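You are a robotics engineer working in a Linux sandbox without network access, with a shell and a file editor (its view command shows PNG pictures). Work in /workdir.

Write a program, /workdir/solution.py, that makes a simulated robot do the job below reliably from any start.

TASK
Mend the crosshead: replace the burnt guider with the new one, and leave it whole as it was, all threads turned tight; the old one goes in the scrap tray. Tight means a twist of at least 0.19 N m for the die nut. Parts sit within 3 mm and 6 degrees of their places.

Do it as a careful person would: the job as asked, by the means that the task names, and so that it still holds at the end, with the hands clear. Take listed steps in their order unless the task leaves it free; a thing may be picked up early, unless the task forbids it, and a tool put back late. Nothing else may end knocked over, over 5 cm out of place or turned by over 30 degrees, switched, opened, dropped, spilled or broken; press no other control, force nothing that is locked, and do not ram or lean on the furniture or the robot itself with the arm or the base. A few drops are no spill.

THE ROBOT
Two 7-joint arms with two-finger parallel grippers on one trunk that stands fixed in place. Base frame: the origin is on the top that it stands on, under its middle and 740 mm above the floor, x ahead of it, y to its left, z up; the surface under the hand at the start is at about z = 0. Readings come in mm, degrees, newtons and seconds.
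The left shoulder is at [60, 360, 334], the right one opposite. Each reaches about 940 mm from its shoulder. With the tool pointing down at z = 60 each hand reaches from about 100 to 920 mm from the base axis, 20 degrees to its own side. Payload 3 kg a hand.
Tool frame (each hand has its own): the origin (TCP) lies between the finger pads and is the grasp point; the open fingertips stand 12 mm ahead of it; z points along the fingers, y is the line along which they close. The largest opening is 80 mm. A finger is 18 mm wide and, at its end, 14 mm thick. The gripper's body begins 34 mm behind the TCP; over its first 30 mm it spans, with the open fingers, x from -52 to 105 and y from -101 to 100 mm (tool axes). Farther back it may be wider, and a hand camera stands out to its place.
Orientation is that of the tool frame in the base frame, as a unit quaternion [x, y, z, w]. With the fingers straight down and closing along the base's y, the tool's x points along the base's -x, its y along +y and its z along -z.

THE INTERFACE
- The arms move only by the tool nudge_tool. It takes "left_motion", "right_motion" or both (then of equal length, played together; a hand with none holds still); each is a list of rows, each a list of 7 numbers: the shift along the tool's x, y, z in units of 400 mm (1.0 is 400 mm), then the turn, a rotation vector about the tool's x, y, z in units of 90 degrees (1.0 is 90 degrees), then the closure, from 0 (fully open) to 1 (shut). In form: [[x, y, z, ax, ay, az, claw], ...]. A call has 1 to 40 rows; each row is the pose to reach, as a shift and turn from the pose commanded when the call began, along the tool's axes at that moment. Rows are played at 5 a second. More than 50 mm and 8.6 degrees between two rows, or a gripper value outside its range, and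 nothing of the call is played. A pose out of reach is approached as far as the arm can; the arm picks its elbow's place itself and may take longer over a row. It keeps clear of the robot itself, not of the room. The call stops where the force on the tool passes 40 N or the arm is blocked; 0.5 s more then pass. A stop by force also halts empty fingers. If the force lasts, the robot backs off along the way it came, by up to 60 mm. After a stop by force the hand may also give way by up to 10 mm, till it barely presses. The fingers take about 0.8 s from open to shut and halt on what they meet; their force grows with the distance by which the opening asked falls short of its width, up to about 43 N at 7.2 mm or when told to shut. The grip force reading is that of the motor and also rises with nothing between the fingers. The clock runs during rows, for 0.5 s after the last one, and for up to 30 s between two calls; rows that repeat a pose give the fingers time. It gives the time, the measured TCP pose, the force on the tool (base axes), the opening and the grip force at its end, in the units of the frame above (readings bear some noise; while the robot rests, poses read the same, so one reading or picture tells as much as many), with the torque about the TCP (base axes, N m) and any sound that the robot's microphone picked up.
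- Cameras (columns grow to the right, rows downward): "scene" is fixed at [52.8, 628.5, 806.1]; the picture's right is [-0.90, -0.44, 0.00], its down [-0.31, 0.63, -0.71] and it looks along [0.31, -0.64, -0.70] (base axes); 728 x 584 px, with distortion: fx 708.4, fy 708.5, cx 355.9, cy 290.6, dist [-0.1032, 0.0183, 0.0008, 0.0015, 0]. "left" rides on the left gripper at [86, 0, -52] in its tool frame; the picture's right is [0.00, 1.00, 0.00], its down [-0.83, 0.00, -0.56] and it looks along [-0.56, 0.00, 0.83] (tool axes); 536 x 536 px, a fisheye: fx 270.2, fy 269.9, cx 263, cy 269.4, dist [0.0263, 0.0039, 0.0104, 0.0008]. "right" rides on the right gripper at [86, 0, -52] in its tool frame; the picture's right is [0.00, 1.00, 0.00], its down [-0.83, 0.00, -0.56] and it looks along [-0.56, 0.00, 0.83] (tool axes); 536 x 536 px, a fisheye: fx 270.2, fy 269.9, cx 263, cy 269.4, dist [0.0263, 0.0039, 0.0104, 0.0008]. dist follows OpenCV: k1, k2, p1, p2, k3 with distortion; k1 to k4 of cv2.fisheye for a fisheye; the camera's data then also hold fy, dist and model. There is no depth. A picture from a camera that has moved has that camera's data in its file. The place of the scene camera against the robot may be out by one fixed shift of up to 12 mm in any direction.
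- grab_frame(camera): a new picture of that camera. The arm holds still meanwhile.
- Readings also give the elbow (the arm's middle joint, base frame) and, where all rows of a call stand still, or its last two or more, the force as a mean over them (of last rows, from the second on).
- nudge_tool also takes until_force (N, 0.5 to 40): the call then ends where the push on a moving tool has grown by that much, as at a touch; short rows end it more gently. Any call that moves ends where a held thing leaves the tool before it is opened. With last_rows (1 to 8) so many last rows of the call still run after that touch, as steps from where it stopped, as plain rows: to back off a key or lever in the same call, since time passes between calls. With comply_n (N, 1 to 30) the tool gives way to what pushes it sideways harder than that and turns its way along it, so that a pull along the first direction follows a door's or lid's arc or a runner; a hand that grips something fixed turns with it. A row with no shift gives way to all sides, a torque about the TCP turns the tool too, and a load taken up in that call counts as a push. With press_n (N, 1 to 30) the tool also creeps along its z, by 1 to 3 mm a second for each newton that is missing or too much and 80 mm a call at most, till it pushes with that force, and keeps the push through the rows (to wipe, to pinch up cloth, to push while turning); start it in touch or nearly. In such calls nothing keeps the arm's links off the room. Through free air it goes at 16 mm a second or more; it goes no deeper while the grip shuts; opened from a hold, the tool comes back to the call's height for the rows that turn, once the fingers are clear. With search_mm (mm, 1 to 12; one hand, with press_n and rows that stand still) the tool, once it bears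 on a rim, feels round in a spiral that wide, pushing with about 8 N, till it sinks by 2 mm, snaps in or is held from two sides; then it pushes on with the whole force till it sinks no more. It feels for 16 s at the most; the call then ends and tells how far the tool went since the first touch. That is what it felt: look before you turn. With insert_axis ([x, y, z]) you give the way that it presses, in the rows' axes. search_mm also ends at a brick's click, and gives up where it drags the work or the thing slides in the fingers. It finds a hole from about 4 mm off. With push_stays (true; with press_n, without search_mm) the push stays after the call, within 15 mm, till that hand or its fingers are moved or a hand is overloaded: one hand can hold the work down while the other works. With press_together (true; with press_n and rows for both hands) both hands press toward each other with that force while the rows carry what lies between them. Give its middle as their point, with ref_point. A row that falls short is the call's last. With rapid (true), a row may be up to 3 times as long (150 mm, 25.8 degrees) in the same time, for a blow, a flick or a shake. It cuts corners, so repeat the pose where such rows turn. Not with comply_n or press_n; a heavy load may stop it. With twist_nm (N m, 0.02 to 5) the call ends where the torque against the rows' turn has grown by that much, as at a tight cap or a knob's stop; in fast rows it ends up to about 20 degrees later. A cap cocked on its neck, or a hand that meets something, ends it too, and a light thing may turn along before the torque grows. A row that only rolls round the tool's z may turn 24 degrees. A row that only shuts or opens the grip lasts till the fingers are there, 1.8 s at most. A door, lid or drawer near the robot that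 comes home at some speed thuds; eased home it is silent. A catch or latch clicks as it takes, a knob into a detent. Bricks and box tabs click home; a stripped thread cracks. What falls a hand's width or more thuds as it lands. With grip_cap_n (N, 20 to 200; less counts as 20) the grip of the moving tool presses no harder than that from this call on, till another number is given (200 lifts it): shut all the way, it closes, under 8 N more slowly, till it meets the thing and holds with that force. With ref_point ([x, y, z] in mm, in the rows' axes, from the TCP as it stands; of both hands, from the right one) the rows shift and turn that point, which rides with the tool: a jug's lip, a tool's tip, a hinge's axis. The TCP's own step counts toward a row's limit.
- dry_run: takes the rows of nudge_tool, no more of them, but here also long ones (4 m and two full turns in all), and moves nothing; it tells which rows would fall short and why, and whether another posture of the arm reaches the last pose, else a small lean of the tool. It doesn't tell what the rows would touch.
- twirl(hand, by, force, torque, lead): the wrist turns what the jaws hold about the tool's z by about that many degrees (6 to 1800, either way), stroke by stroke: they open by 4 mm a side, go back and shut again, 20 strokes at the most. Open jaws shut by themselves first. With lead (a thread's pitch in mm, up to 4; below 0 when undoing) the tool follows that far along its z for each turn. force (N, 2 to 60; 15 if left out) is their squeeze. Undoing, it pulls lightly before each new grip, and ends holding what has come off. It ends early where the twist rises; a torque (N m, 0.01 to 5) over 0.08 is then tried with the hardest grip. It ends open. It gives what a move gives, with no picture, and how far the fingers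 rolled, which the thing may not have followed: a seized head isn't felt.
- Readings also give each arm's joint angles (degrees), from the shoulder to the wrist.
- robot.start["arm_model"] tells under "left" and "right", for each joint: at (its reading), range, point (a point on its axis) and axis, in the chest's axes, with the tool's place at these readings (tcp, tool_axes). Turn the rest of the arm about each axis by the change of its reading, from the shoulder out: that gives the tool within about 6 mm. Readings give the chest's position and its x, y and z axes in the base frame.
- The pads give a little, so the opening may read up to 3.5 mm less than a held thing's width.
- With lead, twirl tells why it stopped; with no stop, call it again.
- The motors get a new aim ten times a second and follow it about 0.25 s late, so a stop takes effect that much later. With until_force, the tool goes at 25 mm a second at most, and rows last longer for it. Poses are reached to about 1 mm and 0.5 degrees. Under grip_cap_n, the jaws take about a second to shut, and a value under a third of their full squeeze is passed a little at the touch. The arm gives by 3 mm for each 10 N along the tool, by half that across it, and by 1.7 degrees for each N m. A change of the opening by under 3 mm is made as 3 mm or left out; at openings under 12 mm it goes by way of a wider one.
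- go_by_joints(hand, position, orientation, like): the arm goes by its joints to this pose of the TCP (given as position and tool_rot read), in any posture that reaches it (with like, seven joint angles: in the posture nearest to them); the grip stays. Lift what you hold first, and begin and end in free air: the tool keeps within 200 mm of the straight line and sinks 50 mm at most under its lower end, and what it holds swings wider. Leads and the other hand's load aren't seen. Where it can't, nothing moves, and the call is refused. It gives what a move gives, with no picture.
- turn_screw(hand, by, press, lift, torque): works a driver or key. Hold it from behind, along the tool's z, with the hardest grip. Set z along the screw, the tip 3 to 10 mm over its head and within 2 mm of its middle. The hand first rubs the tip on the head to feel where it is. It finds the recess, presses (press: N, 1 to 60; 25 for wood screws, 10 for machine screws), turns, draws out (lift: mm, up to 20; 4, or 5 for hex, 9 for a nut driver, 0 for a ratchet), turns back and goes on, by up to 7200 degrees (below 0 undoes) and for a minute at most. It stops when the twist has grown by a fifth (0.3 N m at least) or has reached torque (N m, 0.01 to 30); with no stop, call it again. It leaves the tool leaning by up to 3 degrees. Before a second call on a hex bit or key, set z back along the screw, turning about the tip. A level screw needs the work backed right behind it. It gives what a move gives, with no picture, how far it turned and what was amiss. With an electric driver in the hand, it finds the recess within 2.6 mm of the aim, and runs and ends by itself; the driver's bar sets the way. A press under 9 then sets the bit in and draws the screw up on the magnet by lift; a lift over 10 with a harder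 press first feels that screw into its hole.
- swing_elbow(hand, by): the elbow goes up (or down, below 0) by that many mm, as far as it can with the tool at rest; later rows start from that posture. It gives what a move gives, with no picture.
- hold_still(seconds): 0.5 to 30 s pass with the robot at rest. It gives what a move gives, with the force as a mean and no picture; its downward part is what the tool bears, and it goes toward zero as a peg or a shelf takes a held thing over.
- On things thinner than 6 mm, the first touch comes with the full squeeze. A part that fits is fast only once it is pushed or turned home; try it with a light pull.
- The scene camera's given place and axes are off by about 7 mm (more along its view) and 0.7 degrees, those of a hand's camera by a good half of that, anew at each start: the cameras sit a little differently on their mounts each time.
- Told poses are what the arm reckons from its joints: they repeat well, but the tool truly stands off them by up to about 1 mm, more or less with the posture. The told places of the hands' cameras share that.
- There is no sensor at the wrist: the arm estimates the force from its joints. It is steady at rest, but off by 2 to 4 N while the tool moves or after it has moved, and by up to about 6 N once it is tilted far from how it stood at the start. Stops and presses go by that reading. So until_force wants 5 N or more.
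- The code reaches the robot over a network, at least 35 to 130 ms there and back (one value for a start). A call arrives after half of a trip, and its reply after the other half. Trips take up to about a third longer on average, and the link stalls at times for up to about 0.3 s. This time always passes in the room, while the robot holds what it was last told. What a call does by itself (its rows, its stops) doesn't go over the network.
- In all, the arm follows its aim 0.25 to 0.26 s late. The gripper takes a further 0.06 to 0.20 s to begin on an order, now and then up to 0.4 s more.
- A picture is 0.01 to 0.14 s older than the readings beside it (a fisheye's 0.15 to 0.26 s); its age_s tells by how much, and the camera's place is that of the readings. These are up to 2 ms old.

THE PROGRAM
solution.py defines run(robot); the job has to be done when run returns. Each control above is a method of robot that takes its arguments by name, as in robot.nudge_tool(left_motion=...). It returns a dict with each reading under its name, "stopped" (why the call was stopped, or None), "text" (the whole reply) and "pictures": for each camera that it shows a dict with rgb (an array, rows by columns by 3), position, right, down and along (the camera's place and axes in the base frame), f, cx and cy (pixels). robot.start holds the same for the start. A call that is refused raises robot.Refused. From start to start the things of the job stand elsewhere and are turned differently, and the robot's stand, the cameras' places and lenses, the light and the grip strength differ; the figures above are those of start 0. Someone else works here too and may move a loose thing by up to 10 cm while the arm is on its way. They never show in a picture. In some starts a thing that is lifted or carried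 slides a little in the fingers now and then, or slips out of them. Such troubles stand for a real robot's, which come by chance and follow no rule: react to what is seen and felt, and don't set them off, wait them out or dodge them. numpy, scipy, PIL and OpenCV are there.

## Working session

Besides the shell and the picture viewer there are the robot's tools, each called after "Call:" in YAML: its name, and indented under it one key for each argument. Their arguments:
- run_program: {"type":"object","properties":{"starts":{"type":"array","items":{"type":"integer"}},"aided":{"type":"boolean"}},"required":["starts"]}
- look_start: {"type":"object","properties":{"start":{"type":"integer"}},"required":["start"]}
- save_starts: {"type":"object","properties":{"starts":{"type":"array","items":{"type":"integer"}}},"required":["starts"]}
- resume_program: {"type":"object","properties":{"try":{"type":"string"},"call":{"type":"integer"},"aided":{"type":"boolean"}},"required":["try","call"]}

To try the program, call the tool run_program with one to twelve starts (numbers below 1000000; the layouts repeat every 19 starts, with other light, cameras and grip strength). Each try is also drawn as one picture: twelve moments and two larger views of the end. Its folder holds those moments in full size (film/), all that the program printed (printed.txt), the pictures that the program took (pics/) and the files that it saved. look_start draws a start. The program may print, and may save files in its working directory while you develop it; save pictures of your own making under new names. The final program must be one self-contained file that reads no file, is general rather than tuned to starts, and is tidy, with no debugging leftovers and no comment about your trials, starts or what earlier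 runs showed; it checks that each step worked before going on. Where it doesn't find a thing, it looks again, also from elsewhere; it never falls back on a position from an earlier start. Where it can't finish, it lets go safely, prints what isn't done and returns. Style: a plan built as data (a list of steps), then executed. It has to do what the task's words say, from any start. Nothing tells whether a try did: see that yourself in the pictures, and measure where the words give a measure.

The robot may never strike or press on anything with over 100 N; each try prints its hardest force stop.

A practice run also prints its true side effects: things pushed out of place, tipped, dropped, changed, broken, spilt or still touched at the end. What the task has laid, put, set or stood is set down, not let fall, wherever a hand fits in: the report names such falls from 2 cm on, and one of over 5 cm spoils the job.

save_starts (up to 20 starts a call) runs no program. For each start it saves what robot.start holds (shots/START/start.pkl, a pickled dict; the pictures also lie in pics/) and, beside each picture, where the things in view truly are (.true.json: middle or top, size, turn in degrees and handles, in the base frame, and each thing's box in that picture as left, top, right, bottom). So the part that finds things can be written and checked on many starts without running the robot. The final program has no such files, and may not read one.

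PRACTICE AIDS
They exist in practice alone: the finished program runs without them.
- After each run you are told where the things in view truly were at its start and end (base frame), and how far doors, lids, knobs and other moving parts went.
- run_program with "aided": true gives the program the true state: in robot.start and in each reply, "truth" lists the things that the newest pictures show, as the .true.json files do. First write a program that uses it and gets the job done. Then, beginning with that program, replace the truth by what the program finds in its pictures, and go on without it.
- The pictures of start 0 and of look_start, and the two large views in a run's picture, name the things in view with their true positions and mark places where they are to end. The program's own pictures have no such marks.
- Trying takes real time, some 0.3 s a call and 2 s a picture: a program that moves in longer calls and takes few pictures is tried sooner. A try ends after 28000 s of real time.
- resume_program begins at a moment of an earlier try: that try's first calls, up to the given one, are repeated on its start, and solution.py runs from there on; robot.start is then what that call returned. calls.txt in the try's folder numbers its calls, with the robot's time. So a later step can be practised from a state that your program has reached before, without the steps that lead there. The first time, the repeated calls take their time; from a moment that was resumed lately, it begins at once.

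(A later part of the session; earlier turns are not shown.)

```bash
cd /workdir && sed -n 1,360p src/e_job.py
```

```text
# ------------------------------------------------------------------------------------------------- job

PARKED = Pose(np.array([300.0, 560.0, 400.0]))
LOOKOUTS = [Pose(np.array([x, y, 330.0]), yaw, 15.0) for x, y, yaw in
            ((340, -120, 0), (340, 170, 0), (230, 60, 90), (300, 330, 30), (480, -200, 60), (330, -330, 0))]
HEADINGS = range(-120, 285, 15)
STEEPEST = 70           # the most that the hand leans
SURE = 0.48             # the least score for a thing to count as found
STROKE, THREAD_PITCH, THREAD_TURNS = 220, 2.0, 4
TWIST_AIM, TWIST_LEAST = 0.4, 0.28      # N m; well over the 0.19 asked for, as the reading is rough


@dataclass
class Grasp:
    """Where the hand goes for a part, how far it opens, and how it then holds the part."""
    hand: Pose
    opening: float
    held: Pose


def held_pose(hand, pose):
    """How a hand holds a part once it has closed on it: across the part's axis, or by its ends.

    The pitch of a part that is upside down counts as negative, as the hand can lean far only away from its camera.
    """
    at, (x, y, z) = hand.to_own(pose.at), pose.axis @ hand.axes
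    if abs(y) > 0.75:
        return Pose(at, np.copysign(90, y), 90)
    return Pose(at * [1, 0, 1], 0, (np.degrees(np.arctan2(x, z)) + 235) % 360 - 235)


def working_grips(part, pose):
    """Poses of the hand that leave the part's foot free to be fitted, each with a toll."""
    if pose.lies:
        headings = pose.yaw % 180 + grid(range(-360, 361, 180), (0, -6, 6)).sum(1)
        attitudes = grid(headings, (25, 30, 35, 45, -25, -35, -45))
    else:
        attitudes = grid(HEADINGS, (0, 15, 25, 35, -15, -25))
    for yaw, pitch in attitudes:
        hand = Pose(pose.at, yaw, pitch)
        tips = pose.to_own(hand.to_base(grid((-9, 9), [0], [-12])))[:, 2].min()
        if abs(held_pose(hand, pose).pitch) < STEEPEST:
            yield hand.shifted(pose.axis * (part.tips_at - tips)), 0


def makeshift_grips(part, pose):
    """Poses of the hand that will do to take the part to a better place or to tip it over, each with a toll."""
    middle = part.middle(pose) + UP * (0 if pose.lies else max(part.shape.height / 2 - 22, 0))
    for yaw, pitch in grid(pose.yaw % 15 + np.array(HEADINGS), (0, 15, 30, 45, -15, -25)):
        for aside, back in ((0, 0), (0, 7), (-5, 0), (5, 0), (-11, 0), (11, 0)):
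            if abs(aside) < part.shape.height / 3:
                yield Pose(middle, yaw, pitch).moved(aside, 0, back), 5 * (abs(aside) + back)


def cheapest(rated):
    """Of pairs (cost, option), the options that are possible, in the order of their cost."""
    return [option for cost, option in sorted(rated, key=lambda entry: entry[0]) if cost < np.inf]


def above_floor(hand, floor):
    """The hand's pose, raised if the fingertips would touch the floor."""
    return hand.shifted(UP * max(0, floor + 1.5 - hand.to_base(fingers(0))[:, 2].min()))


class Job:
    """The steps of the plan and what they share."""

    def __init__(self, robot):
        self.hand, self.other = Hand(robot, 'right'), Hand(robot, 'left')
        self.bench = Bench()
        self.overview, self.used_spots, self.failed_grips = [], [], []

    # ---- getting about

    def routes(self, goal):
        """Ways to a pose: up, across and down, turning on the way, before or after it, or going round by the hub."""
        start = self.hand.pose
        for level in range(95, 290, 10):
            up, down = (at_height(pose, max(pose.at[2], level)) for pose in (start, goal))
            hub = Pose(np.array([*HUB, max(up.at[2], down.at[2])]), (up.yaw + down.yaw) / 2)
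            for toll, via in ((0, []), (60, [replace(down, at=up.at)]), (60, [replace(up, at=down.at)]), (120, [hub])):
                yield level + toll, [up, *via, down]

    def wrist_room(self, poses):
        """The wrist's room to spare at the leaflet, the one thing that is tall enough to be in its way."""
        return clearance(self.bench.upright(), np.vstack([self.hand.wrist(pose) for pose in poses])) - 10

    def leeway(self, route):
        """How much more room than it should have the hand has along a route; its load may sag."""
        hand = self.hand
        poses = route[:1] + [pose for start, end in zip(route, route[1:]) for pose in between(start, end, 25, 15)]
        swept = np.vstack([hand.body(pose) for pose in poses])
        spare = swept[:, 2].min() - SAFE_LEVEL
        if hand.part:
            swept = np.vstack([swept, *(hand.cargo(pose) - UP * SAG for pose in poses)])
        return min(spare, clearance(self.bench.solids(), swept) - 10, self.wrist_room(poses))

    def travel(self, goal):
        """Go to a pose, passing over everything; where there is no roomy way, by the least tight one."""
        hand, tight, refusals = self.hand, [], 0
        step = 25 if hand.part else 40
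        if hand.contorted and not hand.part:
            hand.unwind()
        for cost, route in sorted(self.routes(goal), key=lambda entry: entry[0]):
            leeway = self.leeway(route)
            if -9 < leeway < 0:
                tight.append((cost - 30 * leeway, route))
            elif leeway >= 0 and refusals < 24:
                if hand.can_reach(*route, goal):
                    return hand.move(*route, goal, step=step)
                refusals += 1
        for route in cheapest(tight)[:12]:
            if hand.can_reach(*route, goal):
                return hand.move(*route, goal, step=step)
        raise Unreachable('the hand finds no way there')

    def hover(self, pose, level=SAFE_LEVEL + 1):
        """The pose raised till the hand and its load are all above the level."""
        return pose.shifted(UP * max(0, level - self.hand.body(pose)[:, 2].min()))

    def look_from(self, pose):
        self.travel(pose)
        return self.hand.look()

    def look_at_head(self, higher=0):
        head = self.bench.head
        easy = self.hand.easy_yaw(head.at)
        yaw = np.clip(self.hand.pose.yaw, easy - 120, easy + 120)
        return self.look_from(Pose(head.at + UP * (self.bench.stack_top() + 30 + higher), yaw))

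    def effort(self, pose, opening, solids):
        """How awkward a pose of the hand is; infinite where there is no room for it."""
        strain = abs(pose.yaw - self.hand.easy_yaw(pose.at))
        if strain > 165 or abs(pose.pitch) > STEEPEST:
            return np.inf
        finger_room = clearance(solids, pose.to_base(fingers(opening))) - 0.5
        housing_room = clearance(solids, pose.to_base(HOUSING)) - 1.5
        if min(finger_room, housing_room, self.wrist_room([pose])) < 0:
            return np.inf
        return (abs(pose.pitch) + 0.15 * strain + 8 * max(strain - 150, 0) + 0.05 * abs(pose.yaw - self.hand.pose.yaw)
                + 3 * max(15 - min(finger_room, housing_room), 0) + 1.5 * max(22 - housing_room, 0))

    def placing(self, place):
        """The easiest pose within reach that gives the held part this middle and this pitch, if there is one."""
        hand = self.hand
        solids, floor = self.bench.solids(), self.bench.ground(place.at)
        poses = [above_floor(hand.holding(place, yaw), floor) for yaw in HEADINGS]
        rated = [(self.effort(pose, hand.gripped + 14, solids), pose) for pose in poses]
        return next((pose for pose in cheapest(rated) if hand.can_reach(pose.shifted(UP * 70), pose)), None)

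    # ---- finding things

    def survey(self):
        """Park the other arm and find the crosshead and the leaflet from above."""
        self.other.move(PARKED)
        self.overview = []
        for lookout in LOOKOUTS:
            self.hand.move(lookout)
            self.overview.append(self.hand.look())
            if len(self.overview) > 1:
                self.bench.head, score = find_patch(self.overview[-2:], 'blue', PLATE.top, 2 * PLATE.half, hole=48)
                if score > 0.35:
                    return self.find_leaflet()
        raise GiveUp('the crosshead is nowhere to be seen')

    def find_leaflet(self):
        edge, score = find_patch(self.overview, 'white', 0, (12, LEAFLET_WIDTH), edge_only=True)
        self.bench.leaflet = edge.moved(-6, 0) if score > 0.3 else None

    def calibrate(self):
        """Measure the crosshead and the camera's mount from three sides, then all that stands around."""
        hand, bench = self.hand, self.bench
        views = [self.look_from(Pose(bench.head.at + UP * 205, hand.easy_yaw(bench.head.at) + STROKE / 2))]
        for _ in range(2):
            hand.roll(-STROKE / 2)
            hand.play([hand.row()])
            views.append(hand.look())
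        views += self.overview
        fit, mount = fit_head(views, bench.head, hand.mount)
        bench.head = fit.pose
        if fit.match < 0.55:
            raise Trouble('the crosshead does not match its pictures')
        hand.mount = mount
        for view in views:
            view.remount(mount)

        def bare_beyond_plate(head):
            points = head.to_base(grid((68, 74, 80), (-8, 0, 8), [45]))
            return sum(view.read(view.colours['mat'] | view.colours['blue'], points).sum() for view in views)

        bench.head = min(bench.head, replace(bench.head, yaw=bench.head.yaw + 180), key=bare_beyond_plate)
        self.find_leaflet()
        self.find_containers(self.overview)
        self.note(NEW, views)

    def find_containers(self, views):
        hidden = behind(self.bench.fixture() + self.bench.parts() + self.hand.load())
        for name, slab, colour in (('tray', TRAY, 'red'), ('holder', HOLDER, 'white')):
            pose, score = find_slab(views, slab, colour, hidden, getattr(self.bench, name))
            if score > 0.55:
                setattr(self.bench, name, pose)

    def note(self, part, views):
        """Enter a part as loose if the pictures show it so."""
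        pose, score = Finder(part, self.bench, views).anywhere()
        if score > SURE:
            self.bench.loose[part] = pose
        return score > SURE

    def confirm(self, part, view):
        """Whether the picture shows a loose part as it is entered; one that doesn't show counts as missing."""
        bench = self.bench
        expected = bench.loose.pop(part)
        pose, score = Finder(part, bench, [view]).near(expected)
        in_place = np.linalg.norm(pose.at - expected.at) < 8
        if score > SURE + (-0.06 if in_place else 0.1):
            bench.loose[part] = pose
        else:
            bench.missing[part] = expected.at
        return in_place and part in bench.loose

    def search(self, part, near):
        """Look for a loose part, first about a point and then all over the bench."""
        offset = near[:2] - self.hand.shoulder
        reach = np.linalg.norm(offset)
        over = np.array([*self.hand.shoulder + offset * np.clip(reach, 330, 700) / reach, 220])
        easy, views = self.hand.easy_yaw(over), []
        for pose in [Pose(over, easy + by) for by in (-130, -45, 45, 130)] + LOOKOUTS:
            try:
                views.append(self.look_from(pose))
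            except Unreachable:
                continue
            if len(views) % 2 == 0:
                self.find_containers(views[-4:])
            if len(views) > 3 and self.note(part, views[-4:]):
                return
        raise GiveUp(f'the {part.name} is nowhere to be seen')

    def retrieve(self, part):
        """Find a missing part, on its seat or loose."""
        bench = self.bench
        near = bench.missing[part]
        self.hand.opening = WIDE_OPEN
        at_head = np.linalg.norm((near - bench.head.at)[:2]) < 100
        if at_head and self.height_on_head(part, self.look_at_head(part.shape.height)) is not None:
            bench.fitted.append(part)
        else:
            self.search(part, near)
        del bench.missing[part]

    def sight_head(self, view):
        """Where this picture shows the crosshead; that takes out what the arm is off by in this posture."""
        bench, head = self.bench, self.bench.head
        hidden = behind(bench.fixture()[:2] + bench.parts() + self.hand.load())
        fit = fit_shape([view], BARE_HEAD, lambda values: head.shifted([*values, 0]), (1, 1), hidden, (4, 3, 2, 1.5))
        return fit.pose if fit.match > 0.4 else head

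    def sight_load(self, view):
        """Measure how the part sits in the fingers. If it seems to have slid, a look from higher up decides."""
        hand = self.hand
        fit, slid = (fit_load(view, hand.part, hand.held, firm) for firm in (True, False))
        if fit.match < 0.4 or (abs(slid.values[2]) > 3 and slid.match > fit.match + 0.08):
            hand.move(view.hand.shifted(UP * 50), step=25)
            second = fit_load(hand.look(), hand.part, hand.held, False)
            apart, fit = min(((np.linalg.norm(one.values[:3] - second.values[:3]), one) for one in (fit, slid)),
                             key=lambda entry: entry[0])
            if apart > 4 or max(fit.match, second.match) < 0.4:
                raise Dropped(f'the {hand.part.name} does not sit in the fingers as it should')
        hand.held = fit.pose

    def height_on_head(self, part, view):
        """How far above its place the picture shows a part on the crosshead; None if it isn't there."""
        bench = self.bench
        seat = at_height(self.sight_head(view), bench.seat(part).at[2])
        hidden = behind(bench.fixture()[2:4] + bench.parts(without=[part]), -1)
        fits = [fit_shape([view], part.shape, seat.shifted, (0.5, 0.5, 8), hidden, (4, 3, 2, 1.5), start=UP * rise)
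                for rise in (0, 4, 8)]
        best = max(fits, key=lambda fit: fit.match)
        return best.values[2] if best.match > 0.45 and best.values[2] > -4 else None

    # ---- picking up

    def grasps(self, part, pose, grips):
        """The grips that leave room for the hand, each with its cost. A part that is askew turns as they close."""
        middle, hull = part.middle(pose), pose.to_base(part.shape.hull)
        solids = [solid for solid in self.bench.solids(without=[part]) if solid.distance(middle) < 350]
        for hand, toll in grips(part, pose):
            hand = above_floor(hand, self.bench.ground(middle))
            own, held = hand.to_own(hull), held_pose(hand, pose)
            span = 2 * abs(own[:, 1]).max()
            if span > WIDE_OPEN - 6 or own[:, 2].max() > 33:
                continue
            x, y, z = pose.axis @ hand.axes
            skew = np.degrees(np.arcsin(min(abs(y), np.hypot(x, z))))
            toll += 4 * skew + 1.6 * abs(held.pitch) + abs(held.yaw)
            for spare, cost in ((7, 40), (14, 15), (28, 0)):
                opening = min(span + spare, WIDE_OPEN)
                effort = self.effort(hand, opening, solids)
                if effort == np.inf:
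                    break
                yield cost + toll + effort, Grasp(hand, opening, held)

    def choose_grasp(self, part, pose):
        """The easiest grasp within reach, if there is one, but none like those that have just failed."""
        poses, shunned = part.both_ways(pose) if part.reversible else [pose], list(self.failed_grips)
        for grips in (working_grips, makeshift_grips):
            for grasp in cheapest(entry for one in poses for entry in self.grasps(part, one, grips)):
                if not any(len(between(grasp.hand, other, 12, 9)) == 1 for other in shunned):
                    if self.hand.can_reach(grasp.hand.shifted(UP * 70), grasp.hand):
                        return grasp
                    shunned.append(grasp.hand)
        return None

    def make_room(self, part):
        """Move another loose part if that lets the hand get at this one; gives the grasp."""
        bench = self.bench
        for other in [other for other in bench.loose if other is not part]:
            pose = bench.loose.pop(other)
            helps = self.choose_grasp(part, bench.loose[part])
            bench.loose[other] = pose
            if helps and not self.in_tray(other) and self.choose_grasp(other, pose):
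                self.take(other)
                self.park()
                return self.choose_grasp(part, bench.loose[part])
        return None

    def come_over_loose(self, part):
        """Hover over a loose part and confirm its place from there; gives the grasp."""
        bench = self.bench
        if part not in bench.loose:
            self.search(part, bench.head.at)
        expected = bench.loose[part]
        grasp = self.choose_grasp(part, expected) or self.make_room(part)
        if not grasp:
            bench.missing[part] = bench.loose.pop(part).at
            raise Trouble(f'the {part.name} cannot be gripped where it seems to be')
        self.failed_grips.append(grasp.hand)
        self.hand.opening = grasp.opening
        over = self.hover(replace(grasp.hand, pitch=max(grasp.hand.pitch, -15)), bench.clear_level(expected.at))
        if not self.confirm(part, self.look_from(over)):
            raise Trouble(f'the {part.name} is not where it was')
        seen = bench.loose[part]
        return replace(grasp, hand=Pose(seen.to_base(expected.to_own(grasp.hand.at)),
                                        grasp.hand.yaw + seen.yaw - expected.yaw, grasp.hand.pitch))

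    def come_over_fitted(self, part):
        """Hover over a part on the crosshead and measure its place from there; gives the grasp."""
        bench = self.bench
        grasp = self.choose_grasp(part, bench.seat(part))
        if not grasp:
            raise GiveUp(f'there is no room to grip the {part.name}')
        self.failed_grips.append(grasp.hand)
        self.hand.opening = grasp.opening
        view = self.look_from(self.hover(grasp.hand, bench.stack_top() + 20))
        rise = self.height_on_head(part, view) or 0
        shift = self.sight_head(view).at - bench.head.at + UP * (rise if rise > 2 else 0)
        return replace(grasp, hand=grasp.hand.shifted(shift))
```

```bash
cd /workdir && sed -n 361,700p src/e_job.py
```

```text
    def lower_onto(self, part, pose):
        """Go straight down to a pose with the fingers open round a part."""
        self.hand.align(at_height(pose, max(self.hand.pose.at[2], self.hover(pose).at[2])))
        if self.hand.move(pose, until_force=8):
            raise Trouble(f'the hand met something on its way down to the {part.name}')

    def grip_nut(self, yaw, **options):
        """Take hold of the nut on the crosshead from straight above."""
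        pose = Pose(self.bench.seat(NUT).to_base(UP * (NUT.tips_at + 12)), yaw)
        self.hand.opening = NUT.width + 20
        view = self.look_from(pose.shifted(UP * 60))
        self.lower_onto(NUT, pose.shifted(self.sight_head(view).at - self.bench.head.at))
        self.hand.shut_on(NUT.width, **options)

    def regrip_nut(self, by):
        self.hand.open_to(NUT.width + 10)
        self.hand.roll(by)
        self.hand.shut_on(NUT.width)

    def unscrew(self):
        """Turn the nut back till a light pull lifts it; gives how it is then held."""
        hand, bench = self.hand, self.bench
        self.grip_nut(hand.easy_yaw(bench.head.at) - STROKE / 2, grip_cap_n=200)
        start, turned = hand.pose.yaw, 0
        for stroke in range(16):
            rest = hand.pose
            if not bench.nut_tight or turned > 360 * THREAD_TURNS:
                if not hand.move(rest.shifted(UP * 9), until_force=12):
                    bench.nut_tight = False
                    return Pose(UP * (NUT.seat - rest.at[2]))
                hand.move(rest)
            if stroke:
                self.regrip_nut(start - rest.yaw)
            hand.roll(STROKE, THREAD_PITCH * STROKE / 360, turn_step=15)
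            turned += hand.pose.yaw - start
        raise GiveUp('the die nut does not come off its thread')

    def take(self, part):
        """Grip a part, on the crosshead or loose, and lift it clear."""
        hand, bench = self.hand, self.bench
        if hand.part is part:
            return
        if hand.part:
            self.park()
        fitted = part in bench.fitted
        if fitted and part is NUT:
            held = self.unscrew()
        else:
            grasp = self.come_over_fitted(part) if fitted else self.come_over_loose(part)
            self.lower_onto(part, grasp.hand)
            hand.shut_on(part.shape.height if grasp.held.yaw else part.width, grip_cap_n=200)
            held = grasp.held
        hand.part, hand.held, self.failed_grips = part, held, []
        if fitted:
            bench.fitted.remove(part)
            hand.move(self.hover(hand.pose, bench.stack_top() + 10), step=15)
        else:
            hand.move(self.hover(hand.pose, bench.clear_level(bench.loose.pop(part).at)), step=25)

    # ---- putting down

    def let_go(self, level):
        """Open the fingers and rise till they are above the level."""
        self.hand.open_to(self.hand.sensed('grip_width') + 14)
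        self.hand.move(self.hover(self.hand.pose, level), step=25)

    def landings(self, spots):
        """Ways to put the held part on one of the spots, as its place and the hand's pose.

        It is stood upright if that can be done, else laid on its side, or leant so far that it comes to lie,
        or at the worst stood upside down.
        """
        shape, held = self.hand.part.shape, self.hand.held
        for pitch in [held.pitch] if held.yaw else np.copysign((0, 90, 105, 120, 180), held.pitch):
            height = shape.height / 2 * abs(np.cos(np.radians(pitch))) + shape.radius * abs(np.sin(np.radians(pitch)))
            for spot in spots:
                place = Pose(spot + UP * height, 0, pitch)
                if pose := self.placing(place):
                    yield place, pose

    def put_down(self, place, yaw):
        """Lower the held part from above a place till it rests there, and let go of it."""
        hand, part, floor = self.hand, self.hand.part, self.bench.ground(place.at)
        pose = above_floor(hand.holding(place, yaw), floor)
        hand.move(at_height(pose, hand.pose.at[2]), step=25)
        if hand.feel_down(pose) > 10:
            raise Trouble(f'the {part.name} met something on its way down')
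        load = hand.pose.carrying(hand.held)
        height, pitch = (part.shape.radius, 90) if place.lies else (part.shape.height / 2, abs(place.pitch))
        middle = np.append(part.middle(load)[:2], floor + height)
        self.bench.loose[part] = part.posed(middle, load.yaw + 180 * (place.pitch < 0), pitch)
        self.let_go(SAFE_LEVEL + 1)

    def free_spots(self):
        """Places on the bare mat where the held part is in nobody's way, the handiest first."""
        bench, radius = self.bench, self.hand.part.shape.radius
        spots = grid(np.arange(130, 600, 15), np.arange(-400, 380, 15), [0])

        def distance(at):
            return np.linalg.norm(spots[:, :2] - at[:2], axis=1)

        room = np.min([solid.distance(spots + UP * 3) for solid in bench.solids()], axis=0) - radius
        reach = distance(self.hand.shoulder)
        busy = [pose.to_base(UP * along) for pose in (bench.head, bench.tray, bench.loose.get(NEW)) if pose
                for along in (0, 110)]
        shortfalls = [*(140 - distance(at) for at in busy), *(90 - distance(at) for at in self.used_spots),
                      2 * (55 - room), abs(reach - 510) - 170, 300 - distance(self.other.shoulder), -320 - spots[:, 1]]
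        cost = distance(bench.head.at) + 4 * np.maximum(shortfalls, 0).sum(0)
        cost[(room < 15) | (abs(reach - 560) > 265)] = np.inf
        chosen = []
        while cost.min() < np.inf and len(chosen) < 15:
            chosen.append(spots[cost.argmin()])
            cost[distance(chosen[-1]) < 45] = np.inf
        return chosen

    def is_bare(self, view, at):
        """Whether the picture shows nothing but mat around this point."""
        points = np.vstack([circle(radius, 0, radius, at)[0] for radius in (10, 20, 30, 40)])
        points = points[~view.blind(points) & ~behind(self.bench.solids() + self.hand.load(), 5)(view, points)]
        return len(points) < 10 or view.read(view.colours['mat'], points).mean() > 0.9

    def park(self):
        """Put the held part on a free place of the bench."""
        for place, pose in self.landings(self.free_spots()):
            view = self.look_from(self.hover(pose))
            if not place.pitch:
                self.sight_load(view)
            if self.is_bare(view, place.at):
                self.used_spots.append(place.at)
                return self.put_down(place, pose.yaw)
            self.find_containers([view])
        raise GiveUp(f'there is no place for the {self.hand.part.name}')

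    # ---- steps

    def set_aside(self, part):
        """Take a part off the crosshead and stand it on the bench."""
        bench = self.bench
        if part not in bench.loose or self.in_tray(part) or bench.over_head(bench.loose[part].at):
            self.take(part)
            self.park()

    def sight_tray(self, view):
        """Whether the picture shows the tray about where it is entered."""
        bench, expected = self.bench, self.bench.tray
        hidden = behind(self.hand.load())
        tray, score = find_slab([view], TRAY, 'red', hidden, expected, around=expected.at, extent=(200, 200))
        bench.tray = tray if score > 0.5 else None
        return score > 0.5 and np.linalg.norm(tray.at - expected.at) < 12

    def in_tray(self, part):
        bench = self.bench
        return part in bench.loose and bench.ground(part.middle(bench.loose[part])) == TRAY_FLOOR

    def scrap(self, part):
        """Put a part in the scrap tray."""
        hand, bench = self.hand, self.bench
        if self.in_tray(part):
            return
        if not bench.tray:
            self.find_containers([self.look_from(lookout) for lookout in LOOKOUTS[:4]])
        if not bench.tray:
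            raise Trouble('the scrap tray is nowhere to be seen')
        self.take(part)
        expected = bench.tray
        spots = expected.to_base(grid((0, -20, 20), (0, -15, 15), [TRAY_FLOOR]))
        place, pose = next(self.landings(spots), (None, None))
        if not place:
            self.park()
            raise Trouble(f'the {part.name} cannot be brought into the scrap tray as it is held')
        view = self.look_from(self.hover(pose, SAFE_LEVEL + 30))
        if not place.pitch:
            self.sight_load(view)
        if not self.sight_tray(view):
            raise Trouble('the scrap tray is not where it was')
        self.put_down(place.shifted(bench.tray.at - expected.at), pose.yaw)
        view = hand.look()
        self.find_containers([view])
        if not (self.confirm(part, view) and self.in_tray(part)):
            raise Trouble(f'the {part.name} is not seen in the scrap tray')

    def insert(self, part):
        """Lower the held part onto its seat, feeling for the way in if it meets a rim, and let go of it."""
        hand, bench = self.hand, self.bench
        place = Pose(part.middle(bench.seat(part)))
        pose = None if hand.held.yaw else self.placing(place)
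        if not pose:
            self.park()
            raise Trouble(f'the {part.name} cannot be brought to its seat as it is held')
        above = bench.stack_top() + SAG - part.seat
        view = self.look_from(pose.shifted(UP * above))
        self.sight_load(view)
        pose = hand.holding(place.shifted(self.sight_head(view).at - bench.head.at), pose.yaw)
        hand.align(pose.shifted(UP * (above - SAG + 8)))
        if hand.feel_down(pose) > 2:
            hand.play([hand.row()] * 2, press_n=10, search_mm=3, insert_axis=list(-UP @ hand.tool_axes))
        if hand.pose.at[2] > pose.at[2] + 6:
            hand.move(at_height(hand.pose, pose.at[2] + above), step=15)
            self.park()
            raise Trouble(f'the {part.name} does not go down on its seat')
        bench.fitted.append(part)
        self.let_go(bench.stack_top() + 15)

    def check_seat(self, part):
        """Make sure that a part sits in its place; one that stands proud is taken up again."""
        bench = self.bench
        rise = self.height_on_head(part, self.look_at_head())
        if rise is None:
            bench.fitted.remove(part)
            bench.missing[part] = bench.head.at
        elif rise > 2.2:
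            bench.nut_tight = False
            self.take(part)
        else:
            return
        raise Trouble(f'the {part.name} does not sit in its place')

    def fit(self, part):
        """Put a part in its place on the crosshead."""
        if part not in self.bench.fitted:
            self.take(part)
            self.insert(part)
        self.check_seat(part)

    def twist_home(self, idle):
        """Turn the gripped nut on in small steps; tell whether it then bears a firm twist beyond the idle reading."""
        twists = []
        while len(twists) < 3 or (len(twists) < 9 and np.mean(twists[-3:]) < TWIST_AIM):
            self.hand.roll(-1.5, turn_step=0.75)
            twists.append(self.hand.sensed('moment')[2] - idle)
        return np.mean(twists[-3:]) > TWIST_LEAST

    def tighten(self):
        """Run the nut down its thread and turn it tight."""
        hand, bench = self.hand, self.bench
        if NUT not in bench.fitted:
            self.fit(NUT)
        start, idle = hand.easy_yaw(bench.head.at) + STROKE / 2, []
        self.grip_nut(start, grip_cap_n=28)
        for stroke in range(1, 14):
            near_end = stroke * STROKE > 360 * THREAD_TURNS - 60
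            idle.append(hand.sensed('moment')[2])
            if not hand.roll(-STROKE, -THREAD_PITCH * STROKE / 360, 8 if near_end else 15, twist_nm=0.33):
                idle.append(hand.sensed('moment')[2])
            elif self.twist_home(np.median(idle)):
                bench.nut_tight = True
                self.let_go(bench.stack_top() + 15)
                if hand.cracked:
                    raise GiveUp('the thread of the die nut has cracked')
                return self.check_seat(NUT)
            self.regrip_nut(start - hand.pose.yaw)
        raise GiveUp('the die nut does not get tight')

    def withdraw(self):
        """Lift the hand well clear."""
        if not self.hand.part:
            self.let_go(SAFE_LEVEL + 1)
        self.hand.move(at_height(self.hand.pose, 330))

    # ---- mishaps

    def unload(self):
        """After a slip the part counts as missing; whatever the fingers still hold of it is set down by feel."""
        hand, bench = self.hand, self.bench
        bench.missing[hand.part], hand.gripped = hand.pose.at, 0
        hand.play([hand.row()] * 4)
        for spot in self.free_spots()[:1] if hand.sensed('grip_width') > 8 else ():
            bench.missing[hand.part] = spot
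            pose = Pose(spot + UP * 14, hand.easy_yaw(spot))
            self.travel(pose.shifted(UP * 130))
            hand.move(pose, step=4, until_force=6)
        self.let_go(SAFE_LEVEL + 1)

    def recover(self, trouble):
        """Get clear after a mishap, and find whatever is missing."""
        hand, bench = self.hand, self.bench
        if isinstance(trouble, Dropped):
            self.unload()
        elif not hand.part:
            self.let_go(SAFE_LEVEL + 1)
        if isinstance(trouble, Unreachable):
            hand.unwind()
        while bench.missing:
            self.retrieve(next(iter(bench.missing)))

    def abandon(self):
        """Put down what the hand holds, by feel if there is no better way, and get clear."""
        for step in (self.park, self.unload, self.withdraw):
            try:
                if self.hand.part or step == self.withdraw:
                    step()
            except (Trouble, GiveUp) as reason:
                print(f'While stopping: {reason}.')


PLAN = [
    ('find the crosshead', Job.survey),
    ('measure the crosshead', Job.calibrate),
    ('unscrew the die nut and set it aside', Job.set_aside, NUT),
    ('take off the pressure ring', Job.set_aside, RING),
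    ('take off the die', Job.set_aside, DIE),
    ('take off the die carrier', Job.set_aside, CARRIER),
    ('put the burnt guider in the scrap tray', Job.scrap, BURNT),
    ('fit the new guider', Job.fit, NEW),
    ('fit the die carrier', Job.fit, CARRIER),
    ('fit the die', Job.fit, DIE),
    ('fit the pressure ring', Job.fit, RING),
    ('put on the die nut', Job.fit, NUT),
    ('tighten the die nut', Job.tighten),
    ('withdraw', Job.withdraw),
]


def carry_out(job, step, arguments):
    trouble = None
    for _ in range(12):
        try:
            if trouble:
                job.recover(trouble)
            return step(job, *arguments)
        except Trouble as caught:
            print(f'Trying again: {caught}.')
            trouble = caught
    raise GiveUp(str(trouble))


def run(robot):
    job = Job(robot)
    for number, (_, step, *arguments) in enumerate(PLAN):
        try:
            carry_out(job, step, arguments)
        except GiveUp as reason:
            job.abandon()
            print(f'Stopped: {reason}. Not done: {"; ".join(entry[0] for entry in PLAN[number:])}.')
            return
    print('The crosshead is mended.')
```

```bash
cd /workdir && sed -n 120,160p runs/039_start395/calls.txt; ls runs/039_start395/pics | tail -40; cat dev/build.py; cat dev/debug.py
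```

```text
120 239.3 s nudge_tool
121 240.6 s nudge_tool
122 240.7 s dry_run
123 240.8 s dry_run
124 241.0 s dry_run
125 241.1 s dry_run
126 241.3 s dry_run
127 245.4 s nudge_tool
128 245.6 s grab_frame
129 246.9 s nudge_tool
130 250.3 s nudge_tool
131 252.9 s nudge_tool
132 255.6 s go_by_joints
133 255.8 s dry_run
134 255.9 s dry_run
135 260.1 s nudge_tool
136 260.3 s grab_frame
137 261.9 s nudge_tool
138 265.2 s nudge_tool
139 267.8 s nudge_tool
140 270.2 s go_by_joints
141 270.3 s dry_run
142 270.5 s dry_run
143 274.7 s nudge_tool
144 274.9 s grab_frame
145 276.3 s nudge_tool
146 279.7 s nudge_tool
147 282.3 s nudge_tool
148 284.7 s go_by_joints
149 284.9 s dry_run
150 285.0 s dry_run
151 289.3 s nudge_tool
152 289.4 s grab_frame
153 290.9 s nudge_tool
154 294.3 s nudge_tool
155 296.9 s nudge_tool
156 299.2 s go_by_joints
157 299.4 s dry_run
158 299.5 s dry_run
159 303.8 s nudge_tool
160 303.9 s grab_frame
081_right.json
081_right.png
090_right.json
090_right.png
101_right.json
101_right.png
110_right.json
110_right.png
122_right.json
122_right.png
131_right.json
131_right.png
142_right.json
142_right.png
154_right.json
154_right.png
163_right.json
163_right.png
172_right.json
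172_right.png
181_right.json
181_right.png
190_right.json
190_right.png
199_right.json
199_right.png
207_right.json
207_right.png
216_right.json
216_right.png
225_right.json
225_right.png
234_right.json
234_right.png
242_right.json
242_right.png
251_right.json
251_right.png
257_right.json
257_right.png
# usage: build.py [final | until=N | resume=run_dir:step]
import sys, glob
src = ''.join(open(f).read() for f in sorted(glob.glob('/workdir/src/*.py')))
args = dict((a.split('=') + [1])[:2] for a in sys.argv[1:])
if 'final' not in args:
    res = None
    DROP = dict(zip(('die nut', 'pressure ring', 'crosshead die', 'die carrier', 'burnt guider', 'new guider'), map(float, args['drop'].split(',')))) if 'drop' in args else None
    if 'resume' in args:
        d, k = args['resume'].split(':'); res = (int(k), open(f'/workdir/runs/{d}/state{k}.pkl', 'rb').read())
        print([l for l in open(f'/workdir/runs/{d}/log.txt') if l.startswith(f'==== step {k} ')])
    src += open('/workdir/dev/debug.py').read() + f"RESUME = {res!r}\nUNTIL = {int(args.get('until', 0))}\nDROP = {DROP!r}\nSEED = {int(args.get('seed', 0))}\nMAXDROPS = {int(args.get('max', 2))}\n"
compile(src, 'solution.py', 'exec')
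open('/workdir/solution.py', 'w').write(src)


# ======== development wrapper (not part of the final program)
import pickle as _pk, time as _tm, sys as _sys, traceback as _tb, copy as _cp
np.set_printoptions(suppress=True, precision=1, linewidth=220)
_LOG = open('log.txt', 'w'); _S = {'n': 0, 'truth': {}, 'job': None, 'calls': 0}
def log(*a): print(*a, file=_LOG, flush=True)
def _tr(rep):
    for t in rep.get('truth', []) or []:
        o = _S['truth'].get(t['name']); _S['truth'][t['name']] = t
        if 'centre' in t and (not o or np.abs(np.subtract(o['centre'], t['centre'])).max() > 1 or abs(o['tilt'] - t['tilt']) > 1):
            _S.setdefault('ch', []).append(f"{t['name']} {[int(v) for v in t['centre']]} y{t['yaw']:.0f} t{t['tilt']}")
    if _S.get('ch'): log('      T', '; '.join(_S['ch'])); _S['ch'] = []
class _Spy:
    def __init__(s, r): s.r, s.start, s.Refused = r, r.start, r.Refused; _tr(r.start)
    def __getattr__(s, name):
        def call(**kw):
            j = _S['job']
            if DROP and name == 'nudge_tool' and 'right_motion' in kw:
                rng = _S.setdefault('rng', np.random.default_rng(int(s.r.start['pictures']['right']['rgb'].sum()) + SEED))
                if not j.hand.part: _S['due'] = None
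                elif _S.get('due') is None: _S['due'] = int(rng.integers(1, 34)) if rng.random() < DROP.get(j.hand.part.name, 0) and _S.setdefault('nd', 0) < MAXDROPS else 10 ** 6
                if j.hand.part and _S['due'] < len(kw['right_motion']) and 'press_n' not in kw:
                    rows = [list(r) for r in kw['right_motion']]; k = _S['due']; _S['nd'] += 1; _S['due'] = 10 ** 6
                    rows = (rows + rows[-1:] * 3)[:min(k + 3, 40)]
                    for r in rows[k:]: r[6] = max(0, 1 - (j.hand.gripped + 5) / 80)
                    s.r.nudge_tool(right_motion=rows); _S['calls'] += 1
                    kw = dict(right_motion=[[0] * 6 + [1]] * 4); log('!! FORCED DROP', j.hand.part.name, 'row', k, 'in', _S['stack'])
                elif j.hand.part: _S['due'] = max(0, _S['due'] - len(kw['right_motion']))
            rep = getattr(s.r, name)(**kw); _S['calls'] += 1
            if name == 'grab_frame': _S['n'] += 1; log(f"  #{_S['calls']} picture {_S['n']}")
            elif name == 'dry_run':
                if 'fall short' in rep['text']: _S['dry'] = _S.get('dry', 0) + 1
            else:
                if _S.get('dry'): log('   dry runs short:', _S.pop('dry'))
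                h = 'left' if 'left_motion' in kw or kw.get('hand') == 'left' else 'right'
                M = Rotation.from_quat(rep[h + '_tool_rot']).as_matrix() @ FLIP
                opt = 'UNWIND' if name == 'go_by_joints' else {k: v for k, v in kw.items() if 'motion' not in k and k != 'insert_axis'}
                extra = [x for x in rep['text'].split('\n') if not x.startswith(('t:', 'left_', 'right_', 'chest', 'stop')) and 'joints allow' not in x and 'head pan' not in x]
                log(f"  #{_S['calls']} {h[0]} t{rep['t']} n{len(kw.get(h + '_motion', []))} {opt or ''} p{rep[h + '_position']} y{np.degrees(np.arctan2(-M[0,1], M[1,1])):.0f} p{np.degrees(np.arctan2(-M[2,0], M[2,2])):.1f} F{rep[h + '_contact_force']} Mz{rep[h + '_moment'][2]} w{rep[h + '_grip_width']} f{rep[h + '_finger_force']} q{[int(a) for a in rep[h + '_joint angles']]}", (rep['stopped'] or '')[:130], extra or '')
            _tr(rep)
            return rep
        return call
def _fmt(v):
    if isinstance(v, Pose): return f'P({v.at} y{v.yaw:.0f} p{v.pitch:.1f})'
    if isinstance(v, Part): return v.name
    if isinstance(v, Finder): return v.part.name
    if isinstance(v, Fit): return f'Fit({v.values} m{v.match:.2f})'
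    if isinstance(v, Grasp): return f'G({_fmt(v.hand)} o{v.opening:.0f} held {_fmt(v.held)})'
    if isinstance(v, tuple): return ' '.join(map(_fmt, v))
    if isinstance(v, (float, np.floating)): return f'{v:.2f}'
    return str(v) if isinstance(v, (np.ndarray, str, int, bool, np.bool_, Exception)) or v is None else ''
def _wrap(owner, name, pre=False):
    f = owner[name] if isinstance(owner, dict) else getattr(owner, name)
    def g(*a, **k):
        if pre and name != 'travel': log('>>', name, _fmt(a))
        _S.setdefault('stack', []).append(name)
        try: r = f(*a, **k)
        finally: _S['stack'].pop()
        if not pre: log('   ', name, _fmt(a), '->', _fmt(r))
        return r
    owner.__setitem__(name, g) if isinstance(owner, dict) else setattr(owner, name, g)
_fs = fit_shape
def fit_shape(views, shape, *a, **k):
    r = _fs(views, shape, *a, **k)
    top = (_S.get('stack') or [''])[-1]
    if top in ('sight_head', 'height_on_head') or (top == 'fit_load' and a[1][2] < 1):
        if top != 'fit_load': log('       fit', top, _fmt(r))
        v = views[0]; key = (_S['n'])
        if _S.get('key') != key: _S['key'] = key; _S['im'] = cv2.resize(v.data['rgb'][:, :, ::-1], None, fx=2, fy=2, interpolation=cv2.INTER_CUBIC); _S['best'] = None
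        if top != 'height_on_head' or _S['best'] is None:
            P = r.pose.to_base(shape.edges(r.pose.to_own(v.eye))[0]); P = P[~v.blind(P)]
            for u in v.project(P): cv2.circle(_S['im'], tuple(np.round(((u + .5) * 2 - .5) * 4).astype(int)), 3, (0, 255, 255) if top == 'sight_head' else (255, 0, 255), -1, cv2.LINE_AA, 2)
            if top == 'height_on_head': _S['best'] = 1
            cv2.imwrite(f'fit{key:02d}.jpg', _S['im'])
    return r
for _n in ('find_slab', 'fit_head', 'fit_load'): _wrap(globals(), _n)
_wrap(Finder, 'anywhere'); _wrap(Finder, 'near')
for _n in ('sight_head', 'height_on_head', 'choose_grasp', 'placing', 'is_bare', 'twist_home'):
    if hasattr(Job, _n): _wrap(Job, _n)
for _n in ('recover', 'search', 'take', 'retrieve', 'park', 'insert', 'travel', 'unload', 'make_room'):
    if hasattr(Job, _n): _wrap(Job, _n, True)
_look = Hand.look
def _look2(self):
    v = _look(self); j = _S['job']
    _pk.dump(dict(pic=v.data, hand=(v.hand.at, v.hand.yaw, v.hand.pitch), opening=v.opening, mount=self.mount, state=_state(j), truth=_S['truth']), open(f"view{_S['n']:02d}.pkl", 'wb'))
    return v
Hand.look = _look2
def _P(p): return p and (p.at, p.yaw, p.pitch)
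def _state(j):
    b = j.bench
    return dict(head=_P(b.head), tray=_P(b.tray), holder=_P(b.holder), leaflet=_P(b.leaflet), fitted=[p.name for p in b.fitted], loose={p.name: _P(q) for p, q in b.loose.items()},
                tight=b.nut_tight, part=j.hand.part and j.hand.part.name, held=_P(j.hand.held), mount=j.hand.mount, opening=j.hand.opening, gripped=j.hand.gripped)
def _restore(j, s):
    U = lambda p: p and Pose(*p); N = {p.name: p for p in (NUT, RING, DIE, CARRIER, BURNT, NEW)}; b = j.bench
    b.head, b.tray, b.holder, b.leaflet = (U(s[k]) for k in ('head', 'tray', 'holder', 'leaflet'))
    b.fitted = [N[n] for n in s['fitted']]; b.loose = {N[n]: U(p) for n, p in s['loose'].items()}; b.nut_tight = s['tight']
    j.hand.gripped = s.get('gripped', 0)
    j.hand.part, j.hand.held, j.hand.mount, j.hand.opening = N.get(s['part']), U(s['held']), s['mount'], s['opening']
_co = carry_out
def carry_out(job, step, arguments):
    _S['job'] = job
    if RESUME and not _S.get('resumed'): _S['resumed'] = 1; _restore(job, _pk.loads(RESUME[1]))
    k = [i for i, e in enumerate(_FULL) if e[1] is step and list(e[2:]) == list(arguments)][0]
    log(f"==== step {k} {_FULL[k][0]} (after call {_S['calls']}, t {job.hand.reading['t']})")
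    _pk.dump(_state(job), open(f'state{k}.pkl', 'wb'))
    return _co(job, step, arguments)
_FULL = list(PLAN)
_print = print
def print(*a, **k):
    if not str(a[0]).startswith('Trying') or 'file' in k: _print(*(x[:110] if isinstance(x, str) and 'file' not in k else x for x in a), **k)
    if 'file' not in k: _print('!!', *a, file=_LOG, flush=True)
_run = run
def run(robot):
    if RESUME: PLAN[:] = PLAN[RESUME[0]:]
    if UNTIL: PLAN[:] = [e for e in PLAN if _FULL.index(e) < UNTIL]
    try: _run(_Spy(robot))
    except Exception as e: log(_tb.format_exc()); print('CRASH', repr(e)[:150], [(f.name, f.lineno) for f in _tb.extract_tb(e.__traceback__)][-2:])
    print('cpu', round(_tm.process_time()), 'calls', _S['calls'], 'pics', _S['n'])
```

```bash
cd /workdir && python dev/build.py until=7 && cat dev/l.sh
```

```text
#!/bin/bash
# usage: l.sh RUN [from-pattern] [lines] : the log without the noise
f=/workdir/runs/$1/log.txt
awk -v p="${2:-}" 'p=="" || $0~p {s=1} s' $f | grep -v "^       fit\|placing.*None\|find_slab\|picture [0-9]" | if [ -n "$V" ]; then cat; else grep -v "^  #"; fi | cut -c1-${W:-190} | head -${3:-70}
```

Call:
run_program:
  starts: [395,414,433]
  aided: true

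```text
start 395: the program ran to its end; ended at 431 s after 234 calls; force stops 0; side effects: none; picture: runs/040_start395/film.png
truly, at the start (base frame, mm): new guider middle [146.0, -116.0, 25.0], turned -142.0 degrees; crosshead die middle [255.0, 0.0, 130.0], turned -90.0 degrees; pressure ring middle [255.0, 0.0, 139.0], turned -90.0 degrees; die nut middle [255.0, 0.0, 115.0], turned -90.0 degrees; scrap top [322.0, -249.0, 4.0], turned -89.0 degrees; leaflet middle [560.0, -79.0, 133.0], turned -100.0 degrees
truly, at the end (base frame, mm): new guider middle [146.0, -116.0, 25.0], turned -142.0 degrees; die carrier middle [129.0, 65.0, 18.0], turned 151.0 degrees; crosshead die middle [371.0, -117.0, 17.0], turned -90.0 degrees; pressure ring middle [400.0, 78.0, 6.0], turned -105.0 degrees; die nut middle [281.0, 155.0, 36.0], turned -73.0 degrees; burnt guider middle [400.0, -10.0, 25.0], turned -60.0 degrees; scrap top [322.0, -249.0, 4.0], turned -89.0 degrees; leaflet middle [560.0, -79.0, 133.0], turned -100.0 degrees; scrap tray middle [322.0, -249.0, 18.0], turned -89.0 degrees
Stopped: the arm falls short of its aim. Not done: put the burnt guider in the scrap tray.
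cpu 47 calls 234 pics 27

start 414: the program ran to its end; ended at 267 s after 146 calls; force stops 0; side effects: none; picture: runs/040_start414/film.png
truly, at the start (base frame, mm): new guider middle [146.0, -116.0, 25.0], turned -142.0 degrees; crosshead die middle [255.0, 0.0, 130.0], turned -90.0 degrees; pressure ring middle [255.0, 0.0, 139.0], turned -90.0 degrees; die nut middle [255.0, 0.0, 115.0], turned -90.0 degrees; scrap top [322.0, -249.0, 4.0], turned -89.0 degrees; leaflet middle [560.0, -79.0, 133.0], turned -100.0 degrees; scrap tray middle [322.0, -249.0, 18.0], turned -89.0 degrees
truly, at the end (base frame, mm): new guider middle [146.0, -116.0, 25.0], turned -142.0 degrees; crosshead die middle [370.0, -116.0, 17.0], turned -90.0 degrees; pressure ring middle [386.0, 95.0, 6.0], turned -90.0 degrees; die nut middle [281.0, 156.0, 36.0], turned -70.0 degrees; burnt guider middle [321.0, -251.0, 29.0], turned -164.0 degrees; scrap top [322.0, -249.0, 4.0], turned -89.0 degrees; scrap tray middle [322.0, -249.0, 18.0], turned -89.0 degrees; leaflet middle [560.0, -79.0, 133.0], turned -100.0 degrees
The crosshead is mended.
cpu 42 calls 146 pics 18

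start 433: the program ran to its end; ended at 250 s after 132 calls; force stops 0; side effects: none; picture: runs/040_start433/film.png
truly, at the start (base frame, mm): new guider middle [146.0, -116.0, 25.0], turned -142.0 degrees; crosshead die middle [255.0, 0.0, 130.0], turned -90.0 degrees; pressure ring middle [255.0, 0.0, 139.0], turned -90.0 degrees; die nut middle [255.0, 0.0, 115.0], turned -90.0 degrees; scrap top [322.0, -249.0, 4.0], turned -89.0 degrees; leaflet middle [560.0, -79.0, 133.0], turned -100.0 degrees; scrap tray middle [322.0, -249.0, 18.0], turned -89.0 degrees
truly, at the end (base frame, mm): new guider middle [146.0, -116.0, 25.0], turned -142.0 degrees; die carrier middle [130.0, 66.0, 18.0], turned 150.0 degrees; crosshead die middle [371.0, -115.0, 17.0], turned -90.0 degrees; pressure ring middle [401.0, 82.0, 6.0], turned -105.0 degrees; die nut middle [281.0, 155.0, 36.0], turned -71.0 degrees; burnt guider middle [321.0, -249.0, 29.0], turned -165.0 degrees; scrap top [322.0, -249.0, 4.0], turned -89.0 degrees; scrap tray middle [322.0, -249.0, 18.0], turned -89.0 degrees; leaflet middle [560.0, -79.0, 133.0], turned -100.0 degrees
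The crosshead is mended.
cpu 40 calls 132 pics 16
```

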